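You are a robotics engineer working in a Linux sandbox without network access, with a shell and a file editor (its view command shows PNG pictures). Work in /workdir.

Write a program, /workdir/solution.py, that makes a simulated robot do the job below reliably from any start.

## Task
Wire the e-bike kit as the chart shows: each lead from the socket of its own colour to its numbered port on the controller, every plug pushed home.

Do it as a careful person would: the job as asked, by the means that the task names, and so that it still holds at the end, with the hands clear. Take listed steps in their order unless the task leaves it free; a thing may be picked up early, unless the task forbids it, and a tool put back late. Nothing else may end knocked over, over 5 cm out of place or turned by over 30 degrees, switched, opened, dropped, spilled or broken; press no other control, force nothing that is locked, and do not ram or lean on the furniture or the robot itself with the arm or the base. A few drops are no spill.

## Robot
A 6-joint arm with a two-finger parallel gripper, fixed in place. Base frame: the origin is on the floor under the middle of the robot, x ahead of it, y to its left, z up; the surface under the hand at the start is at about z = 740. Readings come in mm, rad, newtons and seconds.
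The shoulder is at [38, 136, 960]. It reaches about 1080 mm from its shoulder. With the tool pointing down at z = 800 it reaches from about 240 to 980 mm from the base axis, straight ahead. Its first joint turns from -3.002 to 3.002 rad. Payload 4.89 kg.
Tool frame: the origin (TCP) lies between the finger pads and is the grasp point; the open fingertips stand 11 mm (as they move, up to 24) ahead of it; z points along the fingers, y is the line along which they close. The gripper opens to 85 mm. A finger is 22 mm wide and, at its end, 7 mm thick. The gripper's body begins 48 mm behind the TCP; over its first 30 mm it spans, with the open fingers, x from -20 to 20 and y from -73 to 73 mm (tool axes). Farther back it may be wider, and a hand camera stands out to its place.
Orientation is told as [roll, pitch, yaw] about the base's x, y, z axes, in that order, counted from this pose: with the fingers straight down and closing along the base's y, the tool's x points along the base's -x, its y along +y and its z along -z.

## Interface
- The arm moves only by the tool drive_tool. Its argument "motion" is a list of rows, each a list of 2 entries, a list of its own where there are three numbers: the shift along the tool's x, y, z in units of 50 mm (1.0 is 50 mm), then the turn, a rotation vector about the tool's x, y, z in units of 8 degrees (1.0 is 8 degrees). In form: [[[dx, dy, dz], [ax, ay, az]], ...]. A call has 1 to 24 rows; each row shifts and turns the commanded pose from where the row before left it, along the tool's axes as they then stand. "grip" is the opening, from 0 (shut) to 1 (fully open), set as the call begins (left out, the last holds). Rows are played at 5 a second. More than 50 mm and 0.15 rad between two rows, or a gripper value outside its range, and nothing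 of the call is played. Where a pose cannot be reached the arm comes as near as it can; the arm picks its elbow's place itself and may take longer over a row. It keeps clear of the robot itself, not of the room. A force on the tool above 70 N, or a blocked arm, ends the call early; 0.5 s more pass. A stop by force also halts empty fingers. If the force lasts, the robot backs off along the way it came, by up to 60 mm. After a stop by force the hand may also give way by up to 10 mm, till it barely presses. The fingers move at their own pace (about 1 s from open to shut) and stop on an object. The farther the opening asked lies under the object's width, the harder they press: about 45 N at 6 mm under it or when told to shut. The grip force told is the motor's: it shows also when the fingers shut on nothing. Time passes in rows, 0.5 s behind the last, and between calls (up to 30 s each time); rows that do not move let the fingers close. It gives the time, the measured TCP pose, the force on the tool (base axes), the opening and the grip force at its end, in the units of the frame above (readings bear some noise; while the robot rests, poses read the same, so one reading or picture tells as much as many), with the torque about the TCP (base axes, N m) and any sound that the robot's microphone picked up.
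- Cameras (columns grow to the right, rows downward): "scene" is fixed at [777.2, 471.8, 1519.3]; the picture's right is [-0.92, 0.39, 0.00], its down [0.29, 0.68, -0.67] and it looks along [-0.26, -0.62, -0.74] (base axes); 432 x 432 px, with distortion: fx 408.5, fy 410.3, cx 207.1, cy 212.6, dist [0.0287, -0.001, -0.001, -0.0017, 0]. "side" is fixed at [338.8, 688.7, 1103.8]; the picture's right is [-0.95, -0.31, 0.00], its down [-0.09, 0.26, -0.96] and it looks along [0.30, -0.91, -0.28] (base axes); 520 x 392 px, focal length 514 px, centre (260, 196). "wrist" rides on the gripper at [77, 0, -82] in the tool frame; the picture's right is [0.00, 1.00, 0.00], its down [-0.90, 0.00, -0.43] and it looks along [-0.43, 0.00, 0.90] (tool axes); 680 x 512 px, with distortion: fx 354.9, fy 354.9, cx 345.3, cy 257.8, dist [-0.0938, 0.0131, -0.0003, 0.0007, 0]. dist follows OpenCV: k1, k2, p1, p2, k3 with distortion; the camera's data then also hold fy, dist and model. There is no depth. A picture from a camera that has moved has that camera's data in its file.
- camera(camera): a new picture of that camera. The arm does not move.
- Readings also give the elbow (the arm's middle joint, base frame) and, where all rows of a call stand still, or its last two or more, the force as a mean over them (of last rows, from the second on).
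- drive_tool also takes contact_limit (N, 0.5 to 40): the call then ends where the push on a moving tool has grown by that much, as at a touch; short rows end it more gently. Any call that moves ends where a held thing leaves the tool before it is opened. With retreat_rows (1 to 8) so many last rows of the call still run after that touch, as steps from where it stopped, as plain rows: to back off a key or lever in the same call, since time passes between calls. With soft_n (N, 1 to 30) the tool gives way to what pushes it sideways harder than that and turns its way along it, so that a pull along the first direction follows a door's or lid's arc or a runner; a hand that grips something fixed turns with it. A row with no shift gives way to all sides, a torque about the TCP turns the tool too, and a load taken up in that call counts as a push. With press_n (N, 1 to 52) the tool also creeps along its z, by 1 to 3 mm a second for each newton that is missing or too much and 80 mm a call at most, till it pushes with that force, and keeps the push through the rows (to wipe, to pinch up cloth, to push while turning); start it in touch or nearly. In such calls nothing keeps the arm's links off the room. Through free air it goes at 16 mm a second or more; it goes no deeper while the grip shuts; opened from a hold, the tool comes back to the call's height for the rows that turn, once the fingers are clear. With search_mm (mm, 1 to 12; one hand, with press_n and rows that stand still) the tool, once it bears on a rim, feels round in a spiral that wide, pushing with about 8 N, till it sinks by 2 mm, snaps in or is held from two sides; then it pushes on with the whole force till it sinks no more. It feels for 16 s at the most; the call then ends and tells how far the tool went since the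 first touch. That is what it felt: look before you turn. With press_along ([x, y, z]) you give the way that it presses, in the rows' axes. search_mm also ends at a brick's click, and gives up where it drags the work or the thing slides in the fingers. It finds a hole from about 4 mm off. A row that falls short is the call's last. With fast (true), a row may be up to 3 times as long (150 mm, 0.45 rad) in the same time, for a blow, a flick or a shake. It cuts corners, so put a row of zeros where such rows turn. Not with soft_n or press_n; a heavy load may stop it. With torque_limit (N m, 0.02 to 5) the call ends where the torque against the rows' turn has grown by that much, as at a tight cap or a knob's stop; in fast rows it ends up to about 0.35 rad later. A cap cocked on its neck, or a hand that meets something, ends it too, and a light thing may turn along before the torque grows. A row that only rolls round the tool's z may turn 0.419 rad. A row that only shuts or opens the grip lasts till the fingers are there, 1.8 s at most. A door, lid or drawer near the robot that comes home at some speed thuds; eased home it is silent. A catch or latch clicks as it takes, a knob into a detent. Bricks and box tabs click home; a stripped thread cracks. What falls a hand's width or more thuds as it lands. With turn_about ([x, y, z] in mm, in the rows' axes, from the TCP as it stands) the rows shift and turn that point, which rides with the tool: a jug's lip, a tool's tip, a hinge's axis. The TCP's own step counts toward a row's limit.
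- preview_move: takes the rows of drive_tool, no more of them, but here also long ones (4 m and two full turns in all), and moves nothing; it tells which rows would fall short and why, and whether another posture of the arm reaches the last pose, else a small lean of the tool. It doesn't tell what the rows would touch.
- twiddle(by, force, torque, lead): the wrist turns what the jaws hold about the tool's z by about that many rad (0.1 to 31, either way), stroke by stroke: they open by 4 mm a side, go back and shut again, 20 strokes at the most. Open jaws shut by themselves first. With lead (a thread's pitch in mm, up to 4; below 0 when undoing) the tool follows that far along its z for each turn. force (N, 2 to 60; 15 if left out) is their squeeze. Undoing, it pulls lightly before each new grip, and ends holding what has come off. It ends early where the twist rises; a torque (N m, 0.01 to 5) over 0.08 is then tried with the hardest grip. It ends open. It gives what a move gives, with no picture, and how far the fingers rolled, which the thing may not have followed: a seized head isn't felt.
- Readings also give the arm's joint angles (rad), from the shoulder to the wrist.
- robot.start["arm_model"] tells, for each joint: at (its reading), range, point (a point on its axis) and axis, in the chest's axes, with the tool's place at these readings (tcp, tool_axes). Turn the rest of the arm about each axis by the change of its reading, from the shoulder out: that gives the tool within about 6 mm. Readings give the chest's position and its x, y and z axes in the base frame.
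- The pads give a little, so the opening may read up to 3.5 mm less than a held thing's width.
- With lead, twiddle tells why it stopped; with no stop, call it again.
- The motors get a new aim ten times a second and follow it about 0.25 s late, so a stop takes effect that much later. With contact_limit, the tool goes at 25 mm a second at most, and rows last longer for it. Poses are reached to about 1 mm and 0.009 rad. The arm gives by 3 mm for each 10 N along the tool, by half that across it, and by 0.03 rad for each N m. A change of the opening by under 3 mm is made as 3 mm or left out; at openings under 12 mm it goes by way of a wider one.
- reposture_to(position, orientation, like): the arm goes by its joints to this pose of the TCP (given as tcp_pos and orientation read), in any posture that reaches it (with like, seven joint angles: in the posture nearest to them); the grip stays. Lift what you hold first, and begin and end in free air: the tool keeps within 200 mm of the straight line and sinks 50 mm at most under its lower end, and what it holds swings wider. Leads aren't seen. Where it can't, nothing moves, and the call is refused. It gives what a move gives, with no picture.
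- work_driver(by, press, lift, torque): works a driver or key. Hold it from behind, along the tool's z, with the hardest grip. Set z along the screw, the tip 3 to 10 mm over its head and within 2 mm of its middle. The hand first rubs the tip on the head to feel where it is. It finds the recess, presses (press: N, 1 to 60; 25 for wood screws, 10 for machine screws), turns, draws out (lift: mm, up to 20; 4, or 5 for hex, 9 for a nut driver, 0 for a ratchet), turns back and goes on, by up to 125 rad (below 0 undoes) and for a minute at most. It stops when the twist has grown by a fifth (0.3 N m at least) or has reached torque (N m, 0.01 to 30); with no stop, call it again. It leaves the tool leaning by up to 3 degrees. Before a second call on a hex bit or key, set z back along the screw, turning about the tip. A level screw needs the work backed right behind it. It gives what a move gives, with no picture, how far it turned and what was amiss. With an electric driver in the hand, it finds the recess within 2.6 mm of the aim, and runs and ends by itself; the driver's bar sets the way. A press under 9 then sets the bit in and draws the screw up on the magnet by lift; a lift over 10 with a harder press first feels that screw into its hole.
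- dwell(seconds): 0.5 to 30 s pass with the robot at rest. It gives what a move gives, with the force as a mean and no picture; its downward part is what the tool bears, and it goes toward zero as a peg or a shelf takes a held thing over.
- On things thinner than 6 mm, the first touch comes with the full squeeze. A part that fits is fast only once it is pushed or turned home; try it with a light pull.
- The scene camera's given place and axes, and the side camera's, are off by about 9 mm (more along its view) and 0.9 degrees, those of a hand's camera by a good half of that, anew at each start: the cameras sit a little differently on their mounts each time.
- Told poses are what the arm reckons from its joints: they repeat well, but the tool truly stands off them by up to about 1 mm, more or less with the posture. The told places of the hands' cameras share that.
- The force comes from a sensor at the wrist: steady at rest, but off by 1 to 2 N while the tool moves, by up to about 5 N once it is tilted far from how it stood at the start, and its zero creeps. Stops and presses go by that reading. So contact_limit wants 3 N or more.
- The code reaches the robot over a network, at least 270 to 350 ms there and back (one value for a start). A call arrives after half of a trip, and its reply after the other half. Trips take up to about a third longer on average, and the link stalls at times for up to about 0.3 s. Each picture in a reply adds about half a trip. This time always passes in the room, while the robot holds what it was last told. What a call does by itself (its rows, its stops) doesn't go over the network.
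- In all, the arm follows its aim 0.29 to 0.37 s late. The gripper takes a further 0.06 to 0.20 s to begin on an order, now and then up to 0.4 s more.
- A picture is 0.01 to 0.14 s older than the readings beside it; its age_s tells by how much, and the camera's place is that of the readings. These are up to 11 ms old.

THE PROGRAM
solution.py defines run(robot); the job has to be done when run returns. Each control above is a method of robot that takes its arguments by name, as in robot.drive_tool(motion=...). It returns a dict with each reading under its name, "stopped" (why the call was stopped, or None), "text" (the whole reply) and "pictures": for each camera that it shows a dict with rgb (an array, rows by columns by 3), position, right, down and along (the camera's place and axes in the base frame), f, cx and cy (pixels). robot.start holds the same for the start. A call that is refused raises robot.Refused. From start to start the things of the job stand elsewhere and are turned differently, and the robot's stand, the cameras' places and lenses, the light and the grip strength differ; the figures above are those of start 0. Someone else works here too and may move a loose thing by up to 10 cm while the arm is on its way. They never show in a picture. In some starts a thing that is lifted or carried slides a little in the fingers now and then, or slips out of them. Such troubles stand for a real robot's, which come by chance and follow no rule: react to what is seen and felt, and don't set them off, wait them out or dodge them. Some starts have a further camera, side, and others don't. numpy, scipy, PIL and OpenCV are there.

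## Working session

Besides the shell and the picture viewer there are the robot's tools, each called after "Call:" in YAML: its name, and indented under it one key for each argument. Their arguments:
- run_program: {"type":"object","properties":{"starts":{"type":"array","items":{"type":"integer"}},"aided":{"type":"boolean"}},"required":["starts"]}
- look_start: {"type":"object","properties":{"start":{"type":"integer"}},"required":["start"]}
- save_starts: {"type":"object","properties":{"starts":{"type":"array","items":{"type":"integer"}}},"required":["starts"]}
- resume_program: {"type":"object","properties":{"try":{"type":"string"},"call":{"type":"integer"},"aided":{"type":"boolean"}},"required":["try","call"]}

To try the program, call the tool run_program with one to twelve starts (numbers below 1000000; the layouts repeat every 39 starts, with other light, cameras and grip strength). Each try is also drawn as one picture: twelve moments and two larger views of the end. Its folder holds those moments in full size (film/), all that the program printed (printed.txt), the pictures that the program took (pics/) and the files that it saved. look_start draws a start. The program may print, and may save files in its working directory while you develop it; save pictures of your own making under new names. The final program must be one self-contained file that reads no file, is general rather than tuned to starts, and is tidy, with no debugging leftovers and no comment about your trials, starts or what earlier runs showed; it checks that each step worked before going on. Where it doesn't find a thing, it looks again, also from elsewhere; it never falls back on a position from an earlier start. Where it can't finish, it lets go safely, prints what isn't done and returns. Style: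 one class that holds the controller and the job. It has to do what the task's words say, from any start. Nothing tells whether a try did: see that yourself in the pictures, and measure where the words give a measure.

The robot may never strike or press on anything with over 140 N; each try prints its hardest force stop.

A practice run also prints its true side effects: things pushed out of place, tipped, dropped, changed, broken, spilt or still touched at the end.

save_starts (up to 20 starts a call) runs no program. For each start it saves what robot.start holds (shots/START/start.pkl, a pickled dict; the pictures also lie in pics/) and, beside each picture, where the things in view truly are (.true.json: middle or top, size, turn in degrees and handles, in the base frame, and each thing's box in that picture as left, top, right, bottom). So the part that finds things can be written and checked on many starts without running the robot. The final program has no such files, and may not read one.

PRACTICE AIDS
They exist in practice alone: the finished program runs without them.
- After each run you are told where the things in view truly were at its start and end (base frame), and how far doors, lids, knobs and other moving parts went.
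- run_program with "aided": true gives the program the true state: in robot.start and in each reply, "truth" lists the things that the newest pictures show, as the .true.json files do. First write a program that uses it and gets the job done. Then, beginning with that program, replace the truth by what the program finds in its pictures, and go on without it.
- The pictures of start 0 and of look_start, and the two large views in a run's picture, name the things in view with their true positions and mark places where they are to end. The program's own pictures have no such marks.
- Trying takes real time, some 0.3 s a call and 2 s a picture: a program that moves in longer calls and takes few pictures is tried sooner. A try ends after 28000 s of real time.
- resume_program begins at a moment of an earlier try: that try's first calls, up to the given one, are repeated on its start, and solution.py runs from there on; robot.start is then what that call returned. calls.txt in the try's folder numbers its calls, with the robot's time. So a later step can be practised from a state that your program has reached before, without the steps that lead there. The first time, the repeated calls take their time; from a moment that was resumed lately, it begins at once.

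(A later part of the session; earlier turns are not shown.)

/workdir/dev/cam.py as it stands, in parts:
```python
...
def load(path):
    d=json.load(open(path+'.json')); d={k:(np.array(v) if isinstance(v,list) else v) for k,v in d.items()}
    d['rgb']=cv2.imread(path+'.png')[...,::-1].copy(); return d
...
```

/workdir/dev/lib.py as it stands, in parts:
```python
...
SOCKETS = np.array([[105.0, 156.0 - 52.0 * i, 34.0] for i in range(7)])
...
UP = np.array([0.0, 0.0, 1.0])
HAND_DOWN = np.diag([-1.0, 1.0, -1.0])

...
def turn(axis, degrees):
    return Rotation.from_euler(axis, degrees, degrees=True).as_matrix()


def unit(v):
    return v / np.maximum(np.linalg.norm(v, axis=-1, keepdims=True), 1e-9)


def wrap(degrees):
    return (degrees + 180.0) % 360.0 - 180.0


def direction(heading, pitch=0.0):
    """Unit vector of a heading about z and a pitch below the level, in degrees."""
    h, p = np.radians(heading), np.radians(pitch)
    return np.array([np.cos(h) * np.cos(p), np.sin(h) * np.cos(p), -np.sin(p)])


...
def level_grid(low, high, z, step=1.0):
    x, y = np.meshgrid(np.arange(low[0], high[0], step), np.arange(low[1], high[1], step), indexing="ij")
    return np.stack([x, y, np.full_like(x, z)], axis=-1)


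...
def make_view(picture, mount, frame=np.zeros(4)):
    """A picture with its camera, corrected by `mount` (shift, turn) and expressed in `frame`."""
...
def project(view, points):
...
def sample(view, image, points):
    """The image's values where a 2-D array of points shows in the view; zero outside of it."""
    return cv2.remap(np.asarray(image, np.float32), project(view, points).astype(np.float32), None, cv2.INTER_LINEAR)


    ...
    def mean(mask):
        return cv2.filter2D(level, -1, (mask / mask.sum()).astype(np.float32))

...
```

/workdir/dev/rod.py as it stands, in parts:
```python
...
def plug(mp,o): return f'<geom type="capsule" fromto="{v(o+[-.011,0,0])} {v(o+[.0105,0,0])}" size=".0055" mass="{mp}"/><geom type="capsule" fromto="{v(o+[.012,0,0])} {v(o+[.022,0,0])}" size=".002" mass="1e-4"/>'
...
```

View /workdir/dev/m.png

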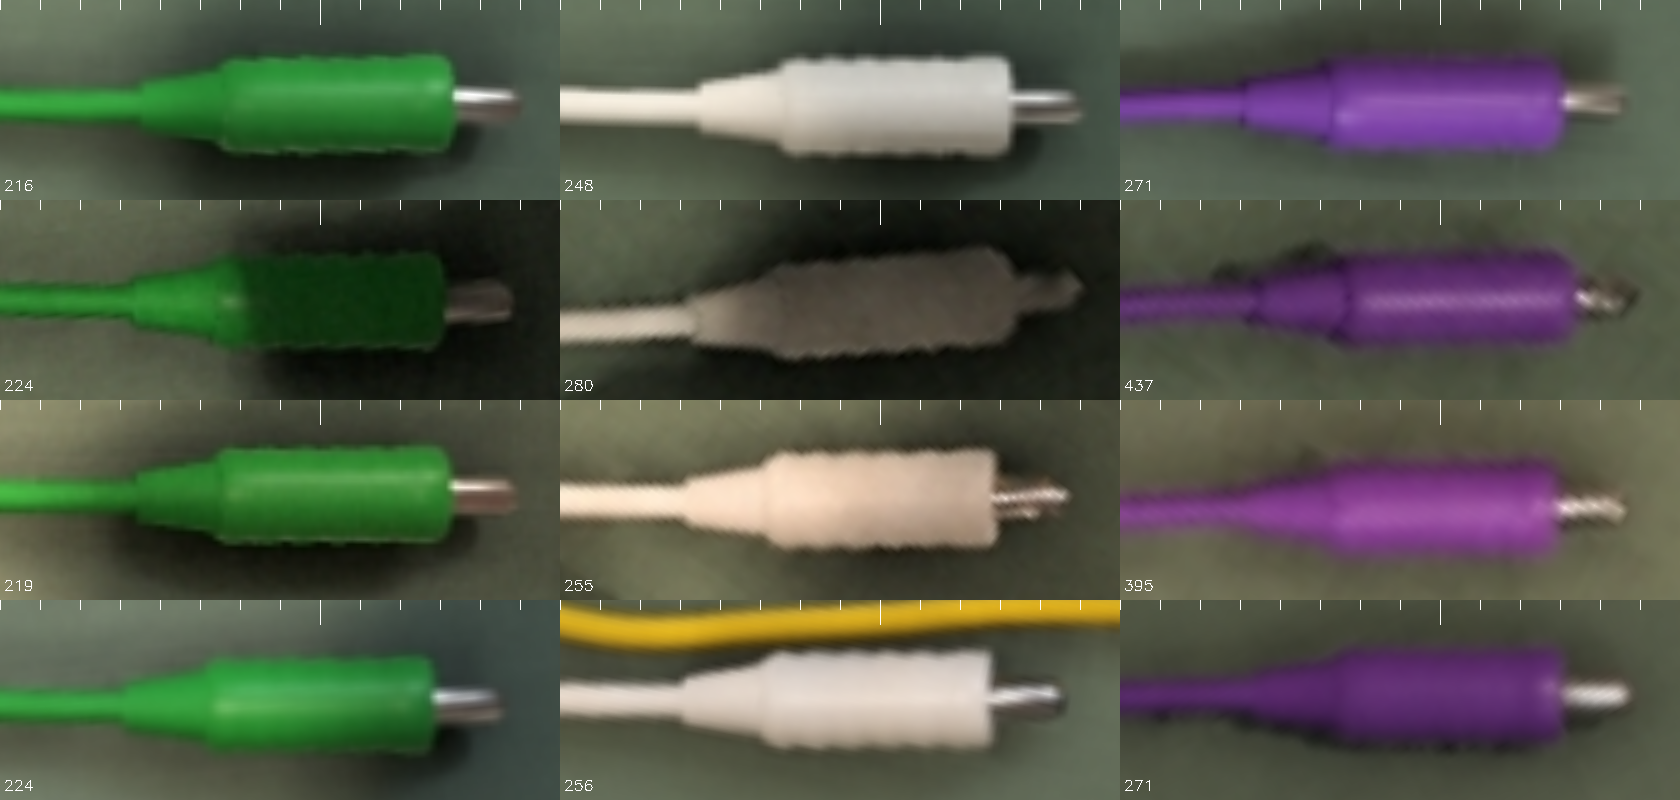

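View /workdir/dev/m1.png

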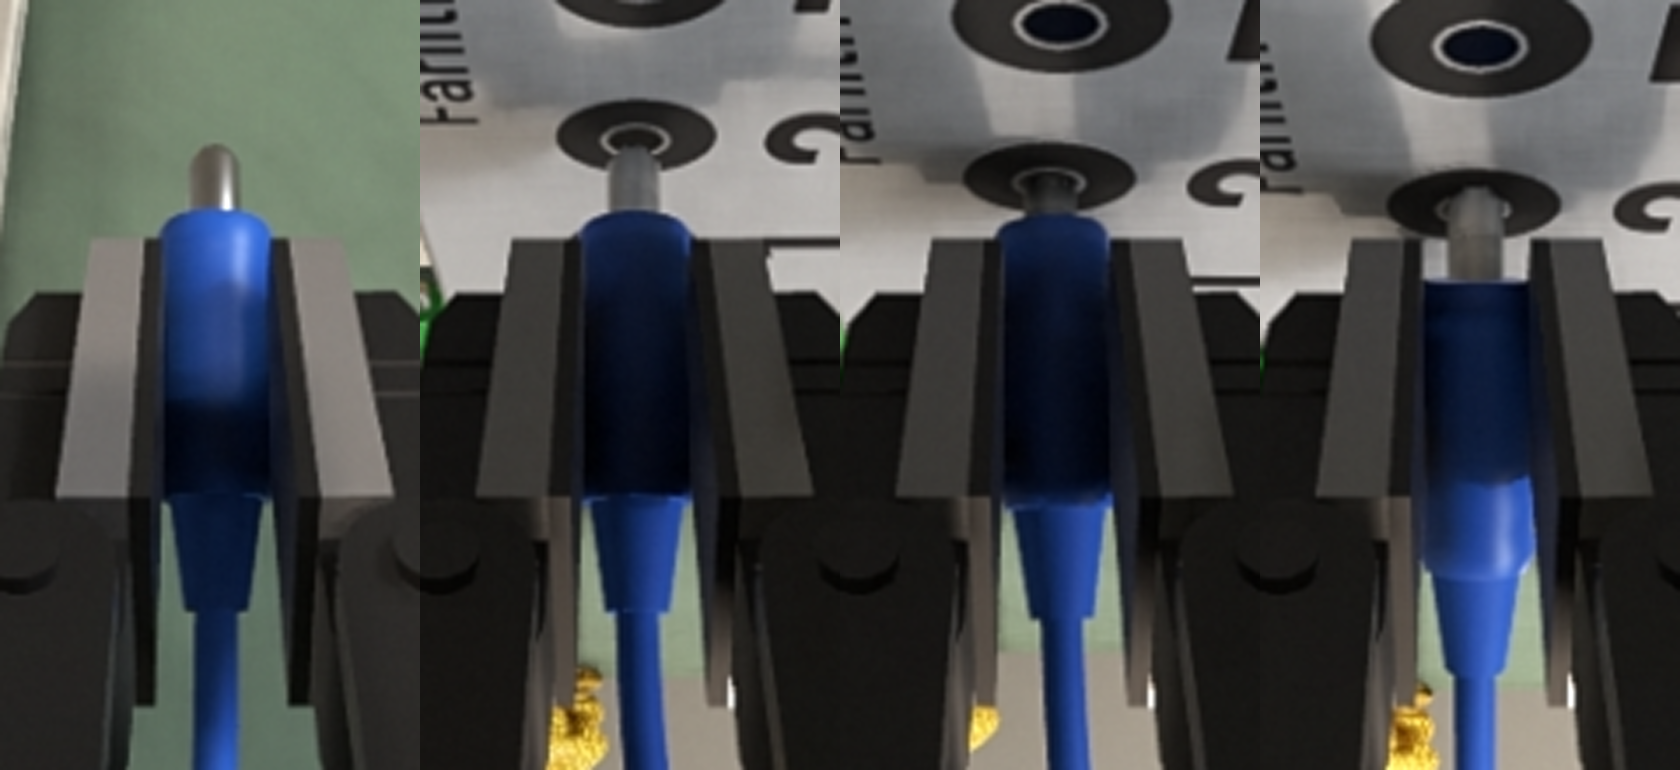

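```bash
cd /workdir && cat > src/b_see.py <<'E'


# ---------------------------------------------------------------- colours

def ramp(values, low, high):
    return np.clip((values - low) / (high - low), 0, 1)


def hue_and_saturation(rgb):
    rgb = np.asarray(rgb, np.float32)
    return cv2.cvtColor(rgb, cv2.COLOR_RGB2HSV)[..., 0], np.ptp(rgb, axis=-1) / (rgb.max(axis=-1) + 6)


def read_palette(views):
    """The sockets' colours, from views in the kit's frame. The palest socket serves as white."""
    ring = np.array([9 * direction(heading) for heading in range(0, 360, 30)])
    tops = np.concatenate([sample(view, view.rgb, SOCKETS[:, None] + ring) for view in views], axis=1)
    tints = np.array([np.median(200 * unit(top[top.max(axis=1) > 50]), axis=0) for top in tops])
    pale = int(np.argmin(np.ptp(tints, axis=1)))
    white = tints[pale] / tints[pale].max()
    hue, saturation = hue_and_saturation(tints[None] / white)
    return SimpleNamespace(pale=pale, white=white, hue=hue[0], saturation=saturation[0])


def colour_map(view, palette, lead):
    """For each pixel, from 0 to 1, how much it looks like the lead of that socket's colour."""
    rgb = cv2.GaussianBlur((view.rgb / palette.white).astype(np.float32), (0, 0), 0.6)
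    hue, saturation = hue_and_saturation(rgb)
    if lead == palette.pale:
        level = np.log(rgb[..., 0] + 12)
        relief = cv2.morphologyEx(level, cv2.MORPH_TOPHAT, cv2.getStructuringElement(cv2.MORPH_ELLIPSE, (55, 55)))
        green = np.log(rgb[..., 1] + 12) - level
        likeness = ramp(relief, 0.25, 0.55) * ramp(green, 0.11, 0.06) * ramp(saturation, 0.36, 0.26)
    else:
        rivals = wrap(np.delete(palette.hue, [lead, palette.pale]) - palette.hue[lead])
        below, above = max(rivals[rivals < 0].max(initial=-60), -60) / 2, min(rivals[rivals > 0].min(initial=60), 60) / 2
        off = wrap(hue - palette.hue[lead])
        likeness = (off > below) * (off < above) * ramp(saturation / palette.saturation[lead], 0.45, 0.72)
    return cv2.GaussianBlur(likeness.astype(np.float32), (0, 0), 0.7)


# ---------------------------------------------------------------- plugs

# Half of a plug's outline, from its middle: along (towards the pin), across, whether on the front face, weight.
OUTLINE = np.array([(u, 5.75, 0, 1.0) for u in np.linspace(-10.5, 13.0, 7)]
                   + [(-16, 4.2, 0, 1.3), (-19, 3.7, 0, 1.3), (-22, 3.3, 0, 1.3), (-26.5, 2.1, 0, 1.3)]
                   + [(15.3, t, 1, 2.0) for t in (1.5, 3.0, 3.8)])
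OUTLINE = np.vstack([OUTLINE, OUTLINE * [1, -1, 1, 1]])


def outline_values(view, likeness, centres, axes, offsets):
    """The colour map along the outlines of plugs, `offsets` mm outside of them: (plugs, offsets, outline)."""
    along, across, front, _ = OUTLINE.T
    ray = unit(centres - view.eye)
    side = unit(np.cross(axes, ray))
    offsets = np.array(offsets)[:, None]
    bulge = np.abs((axes * ray).sum(axis=1))[:, None, None] * np.sqrt(np.maximum(25 - across ** 2, 0))
    points = (centres[:, None, None] + along[:, None] * axes[:, None, None]
              + (across + (1 - front) * np.sign(across) * offsets)[..., None] * side[:, None, None]
              + (front * (bulge + offsets))[..., None] * np.cross(ray, side)[:, None, None])
    return ndimage.map_coordinates(likeness, np.moveaxis(project(view, points)[..., ::-1], -1, 0), order=1)


def outline_scores(views, maps, centres, axes, margin):
    """How well plugs fit each view, up to 1: (plugs, views)."""
    values = np.stack([outline_values(v, m, centres, axes, [-margin, margin]) for v, m in zip(views, maps)], axis=1)
    return np.average(values[:, :, 0] - values[:, :, 1], axis=-1, weights=OUTLINE[:, 3])


def fit_plug(views, maps, centre, axis, flat):
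    """The plug near a guess whose outline fits best. A `flat` one keeps its height and stays level."""
    offsets = np.array([-1.4, -0.7, 0.0, 0.7, 1.4])
    wanted = np.array([1.0, 0.85, 0.5, 0.15, 0.0])[:, None]
    side = unit(np.cross(axis + [1e-6, 0, 0], UP))
    moves = np.array([[1, 0, 0, 0, 0, 0], [0, 1, 0, 0, 0, 0], [0, 0, 0, *side / 15],
                      [0, 0, 1, 0, 0, 0], [0, 0, 0, *np.cross(side, axis) / 15]])[:3 if flat else 5]

    def pose(x):
        change = x @ moves
        return (centre + change[:3])[None], unit(axis + change[3:])[None]

    def misses(x):
        return np.concatenate([(outline_values(v, m, *pose(x), offsets) - wanted).ravel() for v, m in zip(views, maps)]
                              + [0.02 * x])

    def slopes(x):
        return np.array([(misses(x + step) - misses(x - step)) / 0.5 for step in 0.25 * np.eye(len(x))]).T

    centres, axes = pose(least_squares(misses, np.zeros(len(moves)), slopes, loss="soft_l1", f_scale=0.4,
                                       max_nfev=25, xtol=1e-3).x)
    x, y, z = axes[0]
    return SimpleNamespace(centre=centres[0], axis=axes[0], heading=np.degrees(np.arctan2(y, x)),
                           pitch=-np.degrees(np.arcsin(z)), score=outline_scores(views, maps, centres, axes, 1.8).mean())


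def find_plugs(views, maps, low, high):
    """The plugs within a box that show in all views, the clearest first. One view finds those that lie flat."""
    flat = len(views) == 1
    heights = [PLUG_RADIUS] if flat else np.arange(max(low[2], PLUG_RADIUS), high[2], 2.5)
    cells = np.concatenate([level_grid(low, high, z, 2.5).reshape(-1, 3) for z in heights])
    for view, likeness in zip(views, maps):
        solid = cv2.morphologyEx((likeness > 0.4).astype(np.uint8), cv2.MORPH_CLOSE, np.ones((3, 3), np.uint8))
        depth = ndimage.map_coordinates(cv2.distanceTransform(solid, cv2.DIST_L2, 5), project(view, cells).T[::-1], order=1)
        cells = cells[depth * ((cells - view.eye) @ view.axes[:, 2]) / view.focal[0] > 3.8]
    ways = np.array([direction(heading, pitch) for pitch in ([0] if flat else range(-40, 81, 20))
                     for heading in np.linspace(0, 360, int(30 * np.cos(np.radians(pitch))), endpoint=False)])
    cells = cells[::len(cells) * len(ways) // 60000 + 1]
    scores = np.array([outline_scores(views, maps, cells, np.tile(way, (len(cells), 1)), 2.2).mean(axis=1) for way in ways])
    plugs = []
    for _ in range(6):
        if scores.max(initial=0) < 0.4:
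            break
        way, cell = np.unravel_index(scores.argmax(), scores.shape)
        plugs.append(fit_plug(views, maps, cells[cell], ways[way], flat))
        scores[np.outer(ways @ ways[way] > 0, np.linalg.norm(cells - cells[cell], axis=1) < 10)] = 0
    plugs = sorted((plug for plug in plugs if plug.score > 0.55), key=lambda plug: -plug.score)
    return [plug for i, plug in enumerate(plugs) if not any(overlap(plug, better) for better in plugs[:i])]


def overlap(plug, other):
    apart = plug.centre - other.centre
    return np.linalg.norm(np.cross(apart, other.axis)) < 8 and abs(apart @ other.axis) < 30
E
sed -i 's/^HAND_DOWN = /PLUG_RADIUS, PLUG_HALF, PIN = 5.5, 24.0, 9.0\nHAND_DOWN = /' src/a_geo.py; cat src/[a-z]_*.py > dev/lib.py
cat > dev/t_see.py <<'E'
import sys,time; sys.path.insert(0,'dev')
from lib import *
import pickle,json
np.set_printoptions(precision=2,suppress=True,linewidth=200)
N='red green purple blue white yellow orange'.split()
W=[]
for s in (0,7,9,13,20,22,35,38):
    mount,frame,pics=pickle.load(open(f'runs/008_start{s}/log.pkl','rb'))
    V=[make_view(p,mount,frame) for p in pics]; pal=read_palette(V[1:6]); print(s,pal)
    for k in (0,12,13):
        m=colour_map(V[k],pal,4); W.append(np.hstack([V[k].rgb[...,::-1],np.dstack([m*255]*3).astype(np.uint8)]))
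cv2.imwrite('dev/m.png',cv2.resize(np.vstack([np.hstack(W[i:i+3]) for i in range(0,24,3)]),None,fx=.45,fy=.45,interpolation=cv2.INTER_AREA))
E
python3 dev/t_see.py
```

```text
0 namespace(pale=4, white=array([1.  , 0.96, 0.9 ], dtype=float32), hue=array([  2.42, 124.61, 271.65, 222.71,   0.  ,  49.33,  22.76], dtype=float32), saturation=array([0.73, 0.61, 0.57, 0.72, 0.  , 0.9 , 0.87], dtype=float32))
7 namespace(pale=4, white=array([1.  , 0.93, 0.82], dtype=float32), hue=array([  1.61, 124.6 , 270.48, 223.97,   0.  ,  48.14,  21.98], dtype=float32), saturation=array([0.68, 0.54, 0.52, 0.69, 0.  , 0.92, 0.89], dtype=float32))
9 namespace(pale=4, white=array([1.  , 0.94, 0.82], dtype=float32), hue=array([  2.58, 124.97, 269.93, 223.94,   0.  ,  47.99,  22.06], dtype=float32), saturation=array([0.74, 0.6 , 0.57, 0.72, 0.  , 0.92, 0.89], dtype=float32))
13 namespace(pale=4, white=array([1.  , 0.94, 0.88], dtype=float32), hue=array([  1.68, 125.43, 270.53, 223.59, 240.  ,  48.41,  21.74], dtype=float32), saturation=array([0.7 , 0.57, 0.55, 0.71, 0.  , 0.89, 0.87], dtype=float32))
20 namespace(pale=4, white=array([1.  , 0.96, 0.87], dtype=float32), hue=array([  2.66, 125.45, 271.14, 222.95,   0.  ,  48.92,  22.52], dtype=float32), saturation=array([0.75, 0.64, 0.59, 0.73, 0.  , 0.91, 0.88], dtype=float32))
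22 namespace(pale=4, white=array([1.  , 0.93, 0.83], dtype=float32), hue=array([  2.82, 120.03, 279.31, 223.1 ,   0.  ,  46.92,  21.3 ], dtype=float32), saturation=array([0.72, 0.53, 0.53, 0.67, 0.  , 0.9 , 0.88], dtype=float32))
35 namespace(pale=4, white=array([1.  , 0.92, 0.86], dtype=float32), hue=array([  2.09, 124.4 , 271.19, 223.63,   0.  ,  48.61,  22.29], dtype=float32), saturation=array([0.71, 0.56, 0.55, 0.71, 0.  , 0.91, 0.88], dtype=float32))
38 namespace(pale=4, white=array([1.  , 0.98, 0.95], dtype=float32), hue=array([  1.97, 126.82, 272.34, 221.6 ,   0.  ,  49.11,  22.67], dtype=float32), saturation=array([0.69, 0.56, 0.52, 0.68, 0.  , 0.86, 0.84], dtype=float32))
```

View /workdir/dev/m.png

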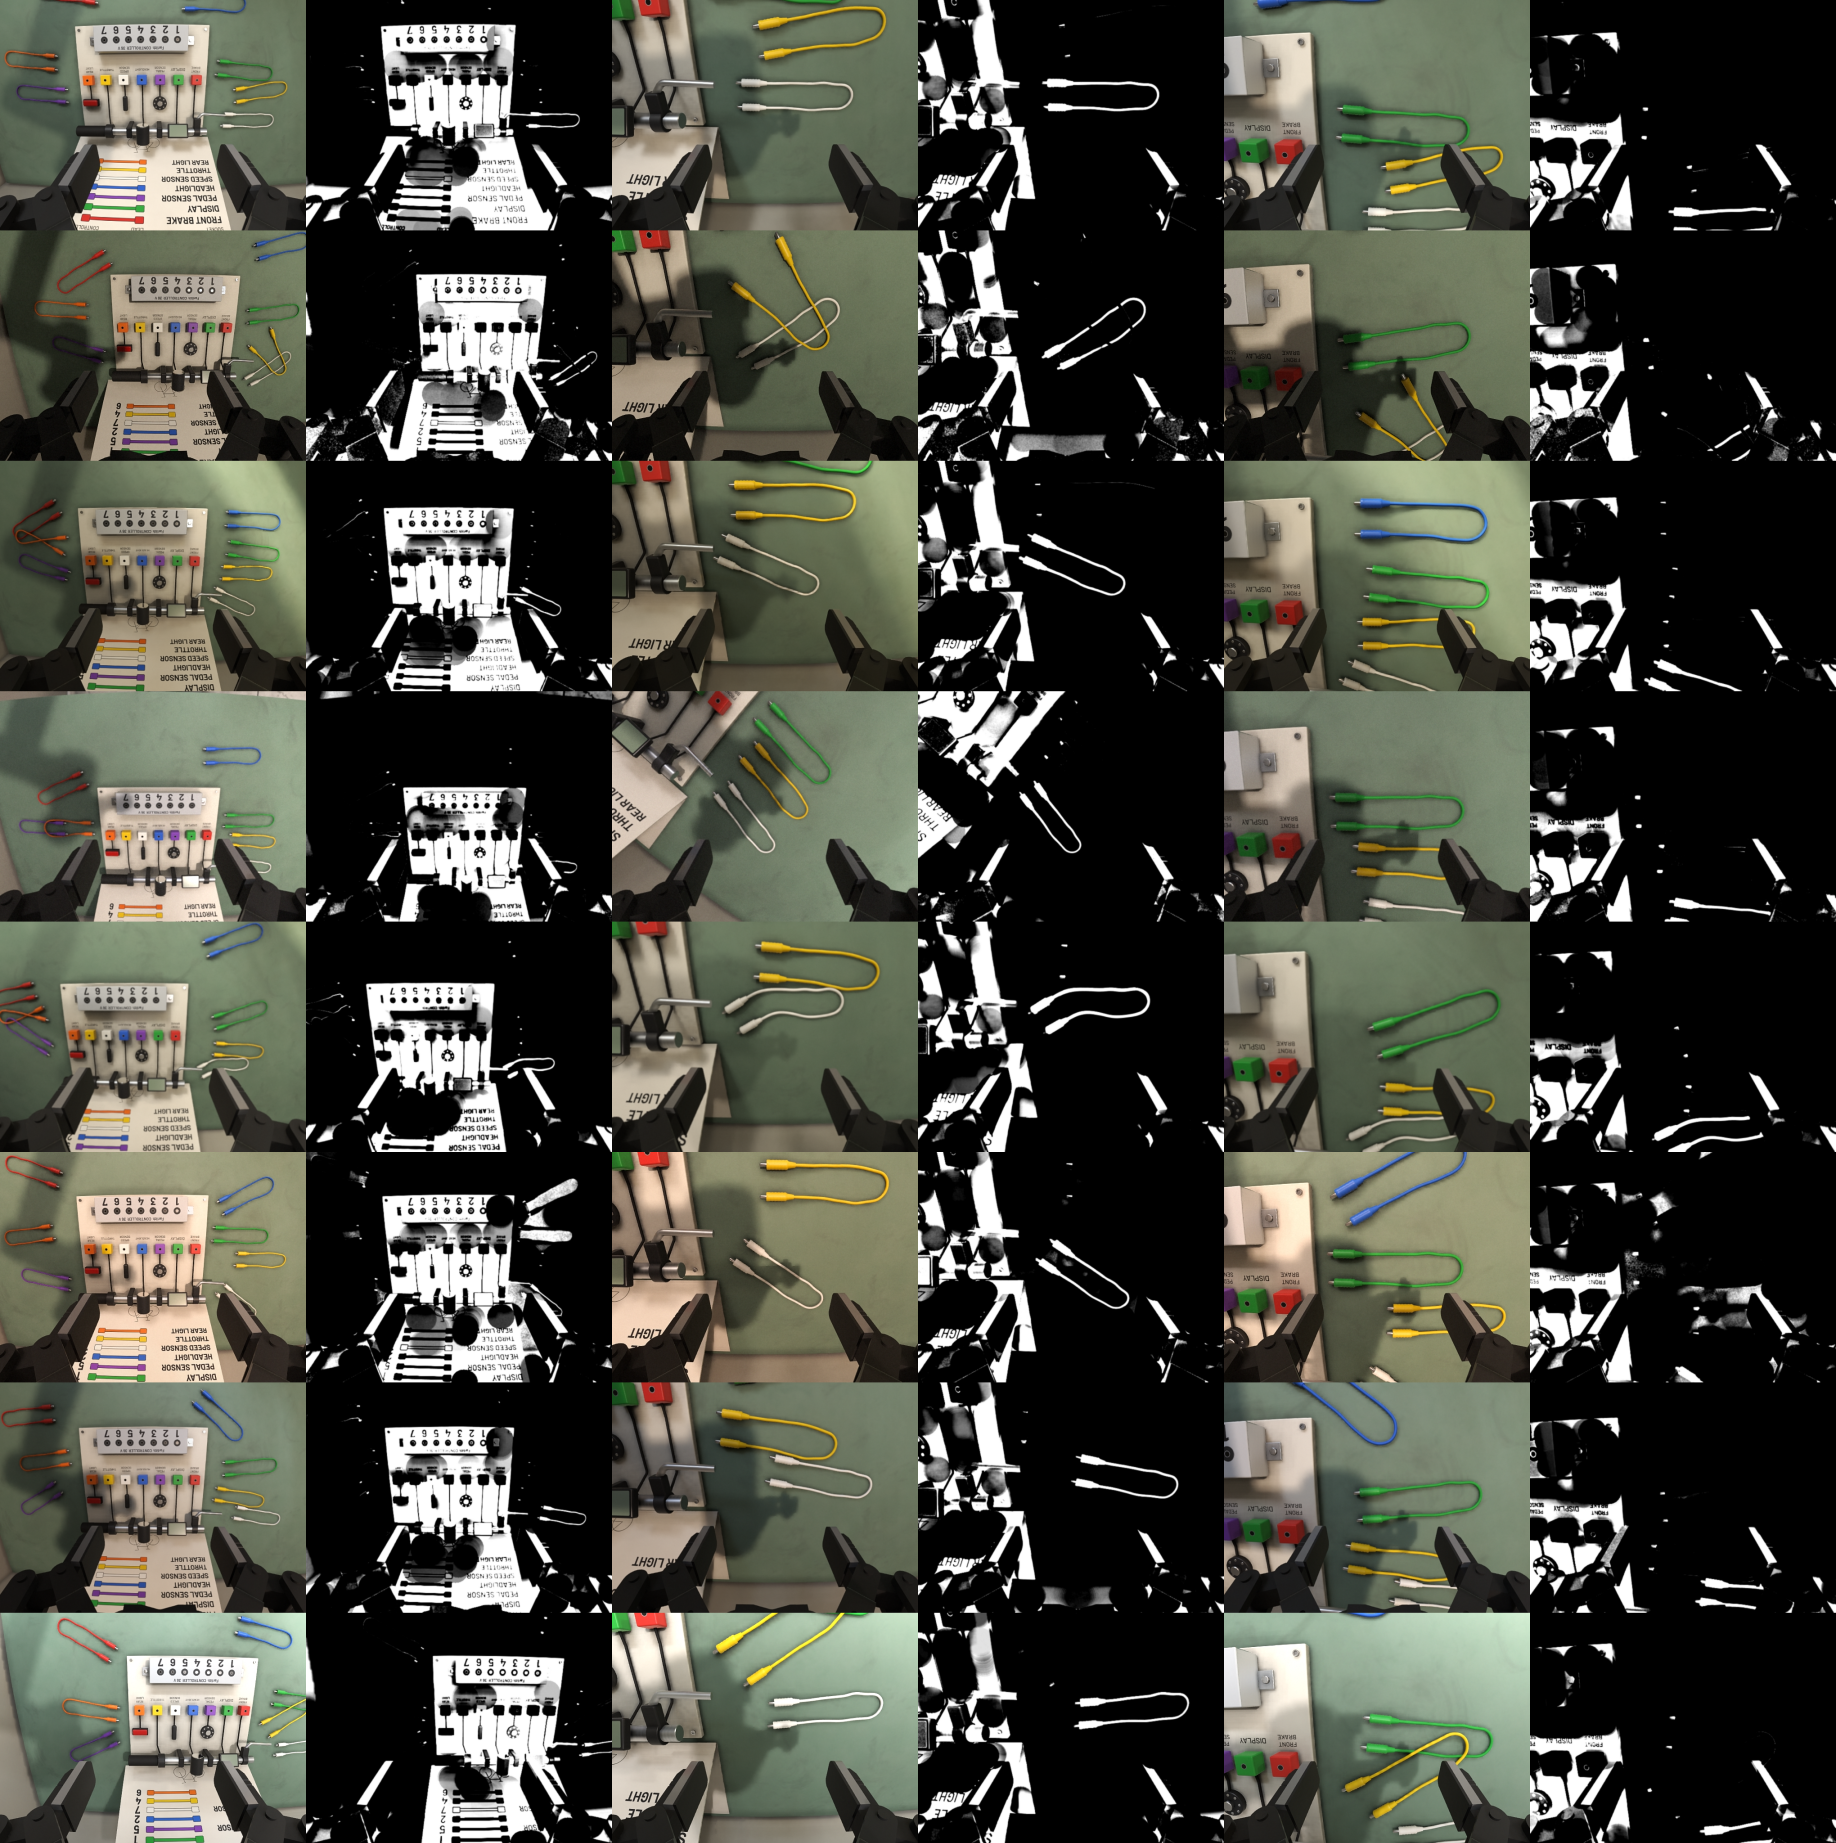

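```bash
cd /workdir && cat > dev/t_see2.py <<'E'
import sys,time; sys.path.insert(0,'dev')
from lib import *
import pickle,json
from multiprocessing import Pool
np.set_printoptions(precision=2,suppress=True,linewidth=200)
N='red green purple blue white yellow orange'.split()
def job(s):
    out=[];txt=''
    mount,frame,pics=pickle.load(open(f'runs/008_start{s}/log.pkl','rb'))
    T=json.load(open(f'shots/{s}/pics/000_scene.true.json'))['things']
    V=[make_view(p,mount,frame) for p in pics]; pal=read_palette(V[1:6])
    for lead in range(5):
        tr=[((np.r_[t['centre'][:2],745.5]-frame[:3])@turn('z',frame[3]),t['yaw']-frame[3]+(90 if lead in(0,2) else -90)) for t in T if t['name']==N[lead]+' plug']
        if not tr: continue
        for ks in ([[0],[7],[8],[7,8]] if lead in(0,2) else [[0],[11],[12],[13],[11,12],[11,13]]):
            vs=[V[k] for k in ks]; ms=[colour_map(v,pal,lead) for v in vs]; t0=time.time()
            lo,hi=(np.array([-300,-560,0]),np.array([400,560,10])) if len(ks)==1 else (tr[0][0]-80,tr[0][0]+80)
            P=find_plugs(vs,ms,lo,hi); dt=time.time()-t0
            for c,h in tr:
                vis=all((lambda px:25<px[0]<655 and 25<px[1]<300)(project(v,c)) for v in vs)
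                m=[p for p in P if np.linalg.norm(p.centre-c)<8]
                if m:
                    p=m[0]; P=[q for q in P if q is not p]; e=(p.centre-c)@turn('z',h)
                    if vis: out.append([s,lead,ks[-1],len(ks),*e,wrap(p.heading-h),p.pitch,p.score,dt])
                elif vis: txt+=f'miss {s} {N[lead]} {ks}; '
            for p in P: txt+=f'false {s} {N[lead]} {ks} {p.centre.round()} {p.score:.2f}; '
    print(txt,flush=True)
    return out
with Pool(2) as p: A=np.array(sum(p.map(job,(0,7,9,13,20,22,35,38)),[]))
for lead in range(5):
  for nm,sel in (('far',(A[:,3]==1)&np.isin(A[:,2],(0,7,11))),('near',(A[:,3]==1)&np.isin(A[:,2],(8,12,13))),('two',A[:,3]==2)):
    a=A[sel&(A[:,1]==lead)][:,4:]
    if len(a): print(N[lead],nm,len(a),np.median(a,0),1.48*np.median(abs(a-np.median(a,0)),0),a[:,5].min().round(2))
print(A[abs(A[:,7])>10])
E
python3 dev/t_see2.py
```

```text
false 7 red [0] [ 172. -168.    6.] 0.56; false 7 red [0] [ 182. -168.    6.] 0.56; false 7 red [7] [ 181. -144.    6.] 0.61; false 7 red [8] [ 177. -134.    6.] 0.63; false 7 red [8] [ 186. -148.    6.] 0.59; false 7 green [12] [112.  94.   6.] 0.60; false 7 green [12] [102.  95.   6.] 0.56; false 7 green [13] [102.  81.   6.] 0.65; false 7 green [13] [124.  94.   6.] 0.58; false 7 purple [8] [ 178. -253.    6.] 0.87; false 7 white [0] [-32. 186.   6.] 0.59; false 7 white [11] [309. 193.   6.] 0.74; false 7 white [11] [282. 150.   6.] 0.63; false 7 white [11] [272. 107.   6.] 0.62; false 7 white [11] [-42. 151.   6.] 0.61; false 7 white [12] [220. 141.   6.] 0.71; false 7 white [12] [276.  82.   6.] 0.64; false 7 white [12] [287.  67.   6.] 0.60; false 7 white [13] [144. 148.   6.] 0.77; false 7 white [13] [144. 400.   6.] 0.70; false 7 white [13] [140.  56.   6.] 0.68; false 7 white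 [13] [150.  31.   6.] 0.64; false 7 white [13] [ 91. 124.   6.] 0.59; false 7 white [13] [172.  35.   6.] 0.57; 
false 0 red [0] [ 171. -172.    6.] 0.55; false 0 red [7] [ 180. -153.    6.] 0.62; false 0 red [7] [ 171. -139.    6.] 0.62; false 0 red [8] [ 176. -133.    6.] 0.64; false 0 red [8] [ 185. -147.    6.] 0.64; false 0 green [13] [103.  81.   6.] 0.65; false 0 green [13] [127.  81.   6.] 0.60; false 0 blue [11, 13] [-87. 149.   8.] 0.60; false 0 white [0] [-33. 185.   6.] 0.59; false 0 white [0] [ -43. -176.    6.] 0.57; false 0 white [11] [-31. 182.   6.] 0.63; false 0 white [11] [281. 173.   6.] 0.59; false 0 white [11] [-42. 153.   6.] 0.59; false 0 white [11] [-32. 140.   6.] 0.58; false 0 white [12] [117. 181.   6.] 0.65; false 0 white [12] [233. 136.   6.] 0.61; false 0 white [12] [278.  80.   6.] 0.58; false 0 white [13] [159.  31.   6.] 0.77; false 0 white [13] [154. 421.   6.] 0.76; false 0 white [13] [212.  32.   6.] 0.69; false 0 white [13] [187.  77.   6.] 0.68; false 0 white [13] [155. 144.   6.] 0.66; miss 0 white [11, 12]; miss 0 white [11, 12]; false 0 white [11, 12] [243. 275.  30.] 0.92; false 0 white [11, 12] [247. 274.  22.] 0.92; false 0 white [11, 12] [211. 274.  14.] 0.90; 
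false 9 red [0] [ 173. -157.    6.] 0.55; false 9 red [7] [ 179. -158.    6.] 0.63; false 9 red [7] [ 170. -143.    6.] 0.62; false 9 red [8] [ 175. -133.    6.] 0.64; false 9 red [8] [ 185. -147.    6.] 0.64; false 9 red [7, 8] [ -55. -286.   23.] 0.73; false 9 green [12] [113.  92.   6.] 0.56; false 9 green [13] [102.  94.   6.] 0.65; false 9 green [13] [128.  82.   6.] 0.61; false 9 purple [7, 8] [ 136. -253.   25.] 0.68; miss 9 white [0]; false 9 white [0] [ 314. -141.    6.] 0.59; false 9 white [0] [274. 189.   6.] 0.59; false 9 white [0] [ -43. -175.    6.] 0.58; false 9 white [11] [-41. 145.   6.] 0.64; false 9 white [11] [272. 144.   6.] 0.63; false 9 white [12] [216. 197.   6.] 0.72; false 9 white [12] [111. 181.   6.] 0.65; false 9 white [12] [222. 141.   6.] 0.64; false 9 white [12] [303. 192.   6.] 0.60; false 9 white [13] [158. 156.   6.] 0.75; false 9 white [13] [231. 538.   6.] 0.75; false 9 white [13] [159. 418.   6.] 0.71; false 9 white [13] [123. 393.   6.] 0.68; miss 9 white [11, 12]; miss 9 white [11, 12]; false 9 white [11, 12] [202. 254.  22.] 0.90; false 9 white [11, 12] [236. 238.  21.] 0.89; false 9 white [11, 12] [196. 249.  32.] 0.76; false 9 white [11, 12] [228. 235.  36.] 0.75; 
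false 13 red [7] [ 167. -175.    6.] 0.61; false 13 red [7] [ 177. -174.    6.] 0.59; false 13 red [8] [ 177. -160.    6.] 0.60; false 13 red [8] [ 167. -160.    6.] 0.59; false 13 red [7, 8] [ -72. -240.   27.] 0.93; false 13 green [13] [104.  82.   6.] 0.65; false 13 green [13] [128.  82.   6.] 0.59; miss 13 green [11, 12]; miss 13 green [11, 12]; false 13 green [11, 12] [ 47. 239.  15.] 0.95; false 13 green [11, 12] [ 86. 241.  28.] 0.93; false 13 purple [7] [109.  53.   6.] 0.57; false 13 purple [7] [101.  44.   6.] 0.57; false 13 purple [8] [110.  55.   6.] 0.58; false 13 purple [8] [102.  45.   6.] 0.57; false 13 purple [7, 8] [  70. -345.   -0.] 0.85; false 13 blue [11] [-160.  163.    6.] 0.79; false 13 white [0] [354. 376.   6.] 0.56; false 13 white [11] [273. 143.   6.] 0.64; false 13 white [11] [270. 184.   6.] 0.63; false 13 white [11] [218.  90.   6.] 0.58; false 13 white [12] [277. 141.   6.] 0.68; false 13 white [12] [227. -24.   6.] 0.66; false 13 white [12] [150.  73.   6.] 0.65; false 13 white [12] [ 68. 172.   6.] 0.58; false 13 white [13] [158. 418.   6.] 0.66; false 13 white [13] [127. 396.   6.] 0.65; false 13 white [13] [157. 151.   6.] 0.65; miss 13 white [11, 12]; miss 13 white [11, 12]; false 13 white [11, 12] [247. 270.  17.] 0.89; false 13 white [11, 12] [204. 280.  34.] 0.85; false 13 white [11, 12] [242. 265.  26.] 0.73; 
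false 20 red [7] [ 178. -167.    6.] 0.61; false 20 red [7] [ 169. -167.    6.] 0.59; false 20 red [8] [ 179. -150.    6.] 0.61; miss 20 red [7, 8]; miss 20 red [7, 8]; false 20 red [7, 8] [ -30. -285.   39.] 0.93; false 20 red [7, 8] [  11. -275.   50.] 0.92; false 20 red [7, 8] [   5. -280.   37.] 0.91; false 20 green [13] [102.  80.   6.] 0.65; false 20 green [13] [126.  80.   6.] 0.58; miss 20 purple [7, 8]; false 20 purple [7, 8] [ 169. -277.   23.] 0.92; false 20 purple [7, 8] [ 138. -262.   13.] 0.92; false 20 white [0] [ -43. -176.    6.] 0.60; false 20 white [11] [269. 143.   6.] 0.60; false 20 white [11] [299. 208.   6.] 0.58; false 20 white [11] [-43. 153.   6.] 0.56; false 20 white [12] [231. 136.   6.] 0.67; false 20 white [12] [271. 125.   6.] 0.64; false 20 white [12] [118. 181.   6.] 0.63; false 20 white [12] [299. 207.   6.] 0.63; false 20 white [13] [219.  28.   6.] 0.76; false 20 white [13] [160. 141.   6.] 0.73; false 20 white [13] [232. 535.   6.] 0.67; false 20 white [13] [160. 413.   6.] 0.64; miss 20 white [11, 12]; miss 20 white [11, 12]; false 20 white [11, 12] [236. 277.  40.] 0.95; false 20 white [11, 12] [213. 253.  14.] 0.92; 
false 22 red [7] [ 171. -142.    6.] 0.63; false 22 red [7] [ 180. -157.    6.] 0.62; false 22 red [8] [ 176. -133.    6.] 0.65; false 22 red [8] [ 186. -147.    6.] 0.64; false 22 green [13] [102.  81.   6.] 0.66; false 22 green [13] [126.  81.   6.] 0.64; false 22 purple [7, 8] [ 200. -254.   14.] 0.67; false 22 white [0] [272. -31.   6.] 0.57; false 22 white [11] [269. 183.   6.] 0.62; false 22 white [11] [-43. 158.   6.] 0.55; false 22 white [12] [218. 142.   6.] 0.67; false 22 white [12] [212. 197.   6.] 0.67; false 22 white [12] [290.  10.   6.] 0.60; false 22 white [13] [150. 422.   6.] 0.81; false 22 white [13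] [150. 146.   6.] 0.78; false 22 white [13] [208.  31.   6.] 0.70; false 22 white [13] [157.  33.   6.] 0.65; miss 22 white [11, 12]; miss 22 white [11, 12]; false 22 white [11, 12] [265. 258.  15.] 0.90; false 22 white [11, 12] [232. 282.  19.] 0.88; false 22 white [11, 13] [234. 282.  16.] 0.63; 
false 35 red [0] [ 183. -156.    6.] 0.56; false 35 red [7] [ 179. -158.    6.] 0.62; false 35 red [7] [ 170. -143.    6.] 0.62; false 35 red [8] [ 185. -147.    6.] 0.64; false 35 red [8] [ 175. -133.    6.] 0.64; false 35 red [7, 8] [ -67. -286.   19.] 0.67; false 35 red [7, 8] [ -62. -286.   29.] 0.65; false 35 green [12] [114.  88.   6.] 0.66; false 35 green [12] [95. 92.  6.] 0.56; false 35 green [13] [102.  94.   6.] 0.65; false 35 green [13] [128.  83.   6.] 0.59; false 35 white [0] [ 313. -138.    6.] 0.59; false 35 white [11] [284. 151.   6.] 0.63; false 35 white [11] [-29. 182.   6.] 0.60; false 35 white [11] [-40. 172.   6.] 0.58; false 35 white [11] [ 88. 126.   6.] 0.56; false 35 white [12] [223.  33.   6.] 0.68; false 35 white [12] [303. 192.   6.] 0.66; false 35 white [12] [364. 451.   6.] 0.57; false 35 white [13] [152. 409.   6.] 0.79; false 35 white [13] [151.  27.   6.] 0.77; false 35 white [13] [121. 388.   6.] 0.65; false 35 white [13] [209.  62.   6.] 0.58; miss 35 white [11, 12]; miss 35 white [11, 12]; false 35 white [11, 12] [238. 318.  18.] 0.90; false 35 white [11, 12] [201. 326.  15.] 0.87; 
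false 38 red [0] [ 182. -150.    6.] 0.57; false 38 red [0] [ 174. -150.    6.] 0.55; false 38 red [7] [ 183. -144.    6.] 0.61; false 38 red [8] [ 179. -133.    6.] 0.65; false 38 red [8] [ 188. -147.    6.] 0.64; false 38 green [13] [101.  81.   6.] 0.66; false 38 green [13] [125.  81.   6.] 0.60; miss 38 white [0]; false 38 white [0] [ -42. -175.    6.] 0.59; false 38 white [11] [-44. 155.   6.] 0.59; false 38 white [12] [217. 143.   6.] 0.73; false 38 white [12] [212. 197.   6.] 0.65; false 38 white [13] [163. 137.   6.] 0.76; false 38 white [13] [121. 389.   6.] 0.72; false 38 white [13] [164. 420.   6.] 0.68; false 38 white [13] [197.  28.   6.] 0.63; false 38 white [13] [ 90. 124.   6.] 0.58; miss 38 white [11, 12]; miss 38 white [11, 12]; false 38 white [11, 12] [254. 324.  19.] 0.92; false 38 white [11, 12] [220. 325.  16.] 0.89; 
red far 23 [-2.53  0.21  0.63 -0.05  0.    0.88  0.17] [1.2  0.85 0.51 0.66 0.   0.09 0.02] 0.76
red near 4 [-1.64 -0.11  0.86 -0.55  0.    0.96  0.14] [1.58 0.42 0.31 0.34 0.   0.06 0.05] 0.88
red two 2 [-0.78 -0.86  1.3  -1.55 -3.13  0.97  0.88] [0.73 1.16 1.51 1.95 5.42 0.   0.18] 0.97
green far 31 [-0.99 -0.49  0.86 -0.83  0.    0.79  0.2 ] [1.41 1.09 0.61 0.61 0.   0.04 0.09] 0.67
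green near 14 [-0.38 -0.04  0.74 -0.98  0.    0.98  0.22] [0.8  0.64 0.73 0.68 0.   0.02 0.08] 0.94
green two 12 [-0.76  0.03  2.74 -0.88 -3.33  0.92  0.93] [0.46 0.73 1.33 0.83 2.02 0.02 0.21] 0.87
purple far 27 [-1.29 -0.21  0.86 -0.1   0.    0.84  0.19] [2.28 1.35 0.61 0.72 0.   0.06 0.07] 0.8
purple near 3 [-0.19 -0.32  0.86  0.07  0.    0.99  0.12] [2.21 0.39 0.25 0.26 0.   0.   0.01] 0.92
purple two 2 [-1.14 -0.18 -0.11  0.24 -1.03  0.97  0.77] [0.58 1.27 1.72 0.63 3.9  0.01 0.35] 0.96
blue far 22 [-2.23 -0.87  0.63 -0.63  0.    0.88  0.17] [2.48 1.19 0.39 0.34 0.   0.04 0.07] 0.84
blue near 4 [-0.62 -0.04  0.82 -0.71  0.    1.    0.1 ] [0.61 1.02 0.67 0.14 0.   0.   0.  ] 1.0
blue two 4 [-1.14  0.86  4.02  1.73 -6.96  0.97  0.91] [0.72 1.06 2.48 3.   7.12 0.01 0.17] 0.97
white far 19 [-0.63 -0.03  0.86 -0.57  0.    0.86  0.44] [1.07 0.96 0.61 0.61 0.   0.06 0.16] 0.72
white near 16 [-0.24 -0.06  0.74 -0.27  0.    0.9   0.47] [0.83 0.78 0.61 0.58 0.   0.04 0.17] 0.8
white two 2 [ -1.29   0.16   2.1  -14.69 -28.81   0.9    0.94] [3.25 1.8  7.39 5.23 8.74 0.01 0.  ] 0.89
[[   7.      4.     12.      2.     -3.48   -1.06    7.09  -18.22  -34.72    0.89    0.94]
 [   7.      4.     12.      2.      0.91    1.38   -2.89  -11.16  -22.9     0.9     0.94]
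 [  20.      2.      0.      1.      4.62   -1.37    0.86  178.89   -0.      0.82    0.19]
 [  20.      2.      0.      1.      4.59    0.2     0.86 -163.71   -0.      0.81    0.19]
 [  20.      2.      7.      1.      3.39   -0.43    0.86  179.46   -0.      0.91    0.09]
 [  20.      2.      8.      1.      3.49   -0.32    0.86  179.41   -0.      0.92    0.11]
 [  38.      1.      0.      1.     -2.08    4.92    1.27  -45.77   -0.      0.73    0.18]
 [  38.      1.     11.      1.     -0.5     1.26    1.27  -45.91   -0.      0.79    0.1 ]
 [  38.      1.     13.      1.     -0.39    1.1     1.27  -46.41   -0.      0.99    0.23]
 [  38.      1.     13.      2.     -1.      0.95    3.43  -46.54   -1.34    0.88    0.93]]
```

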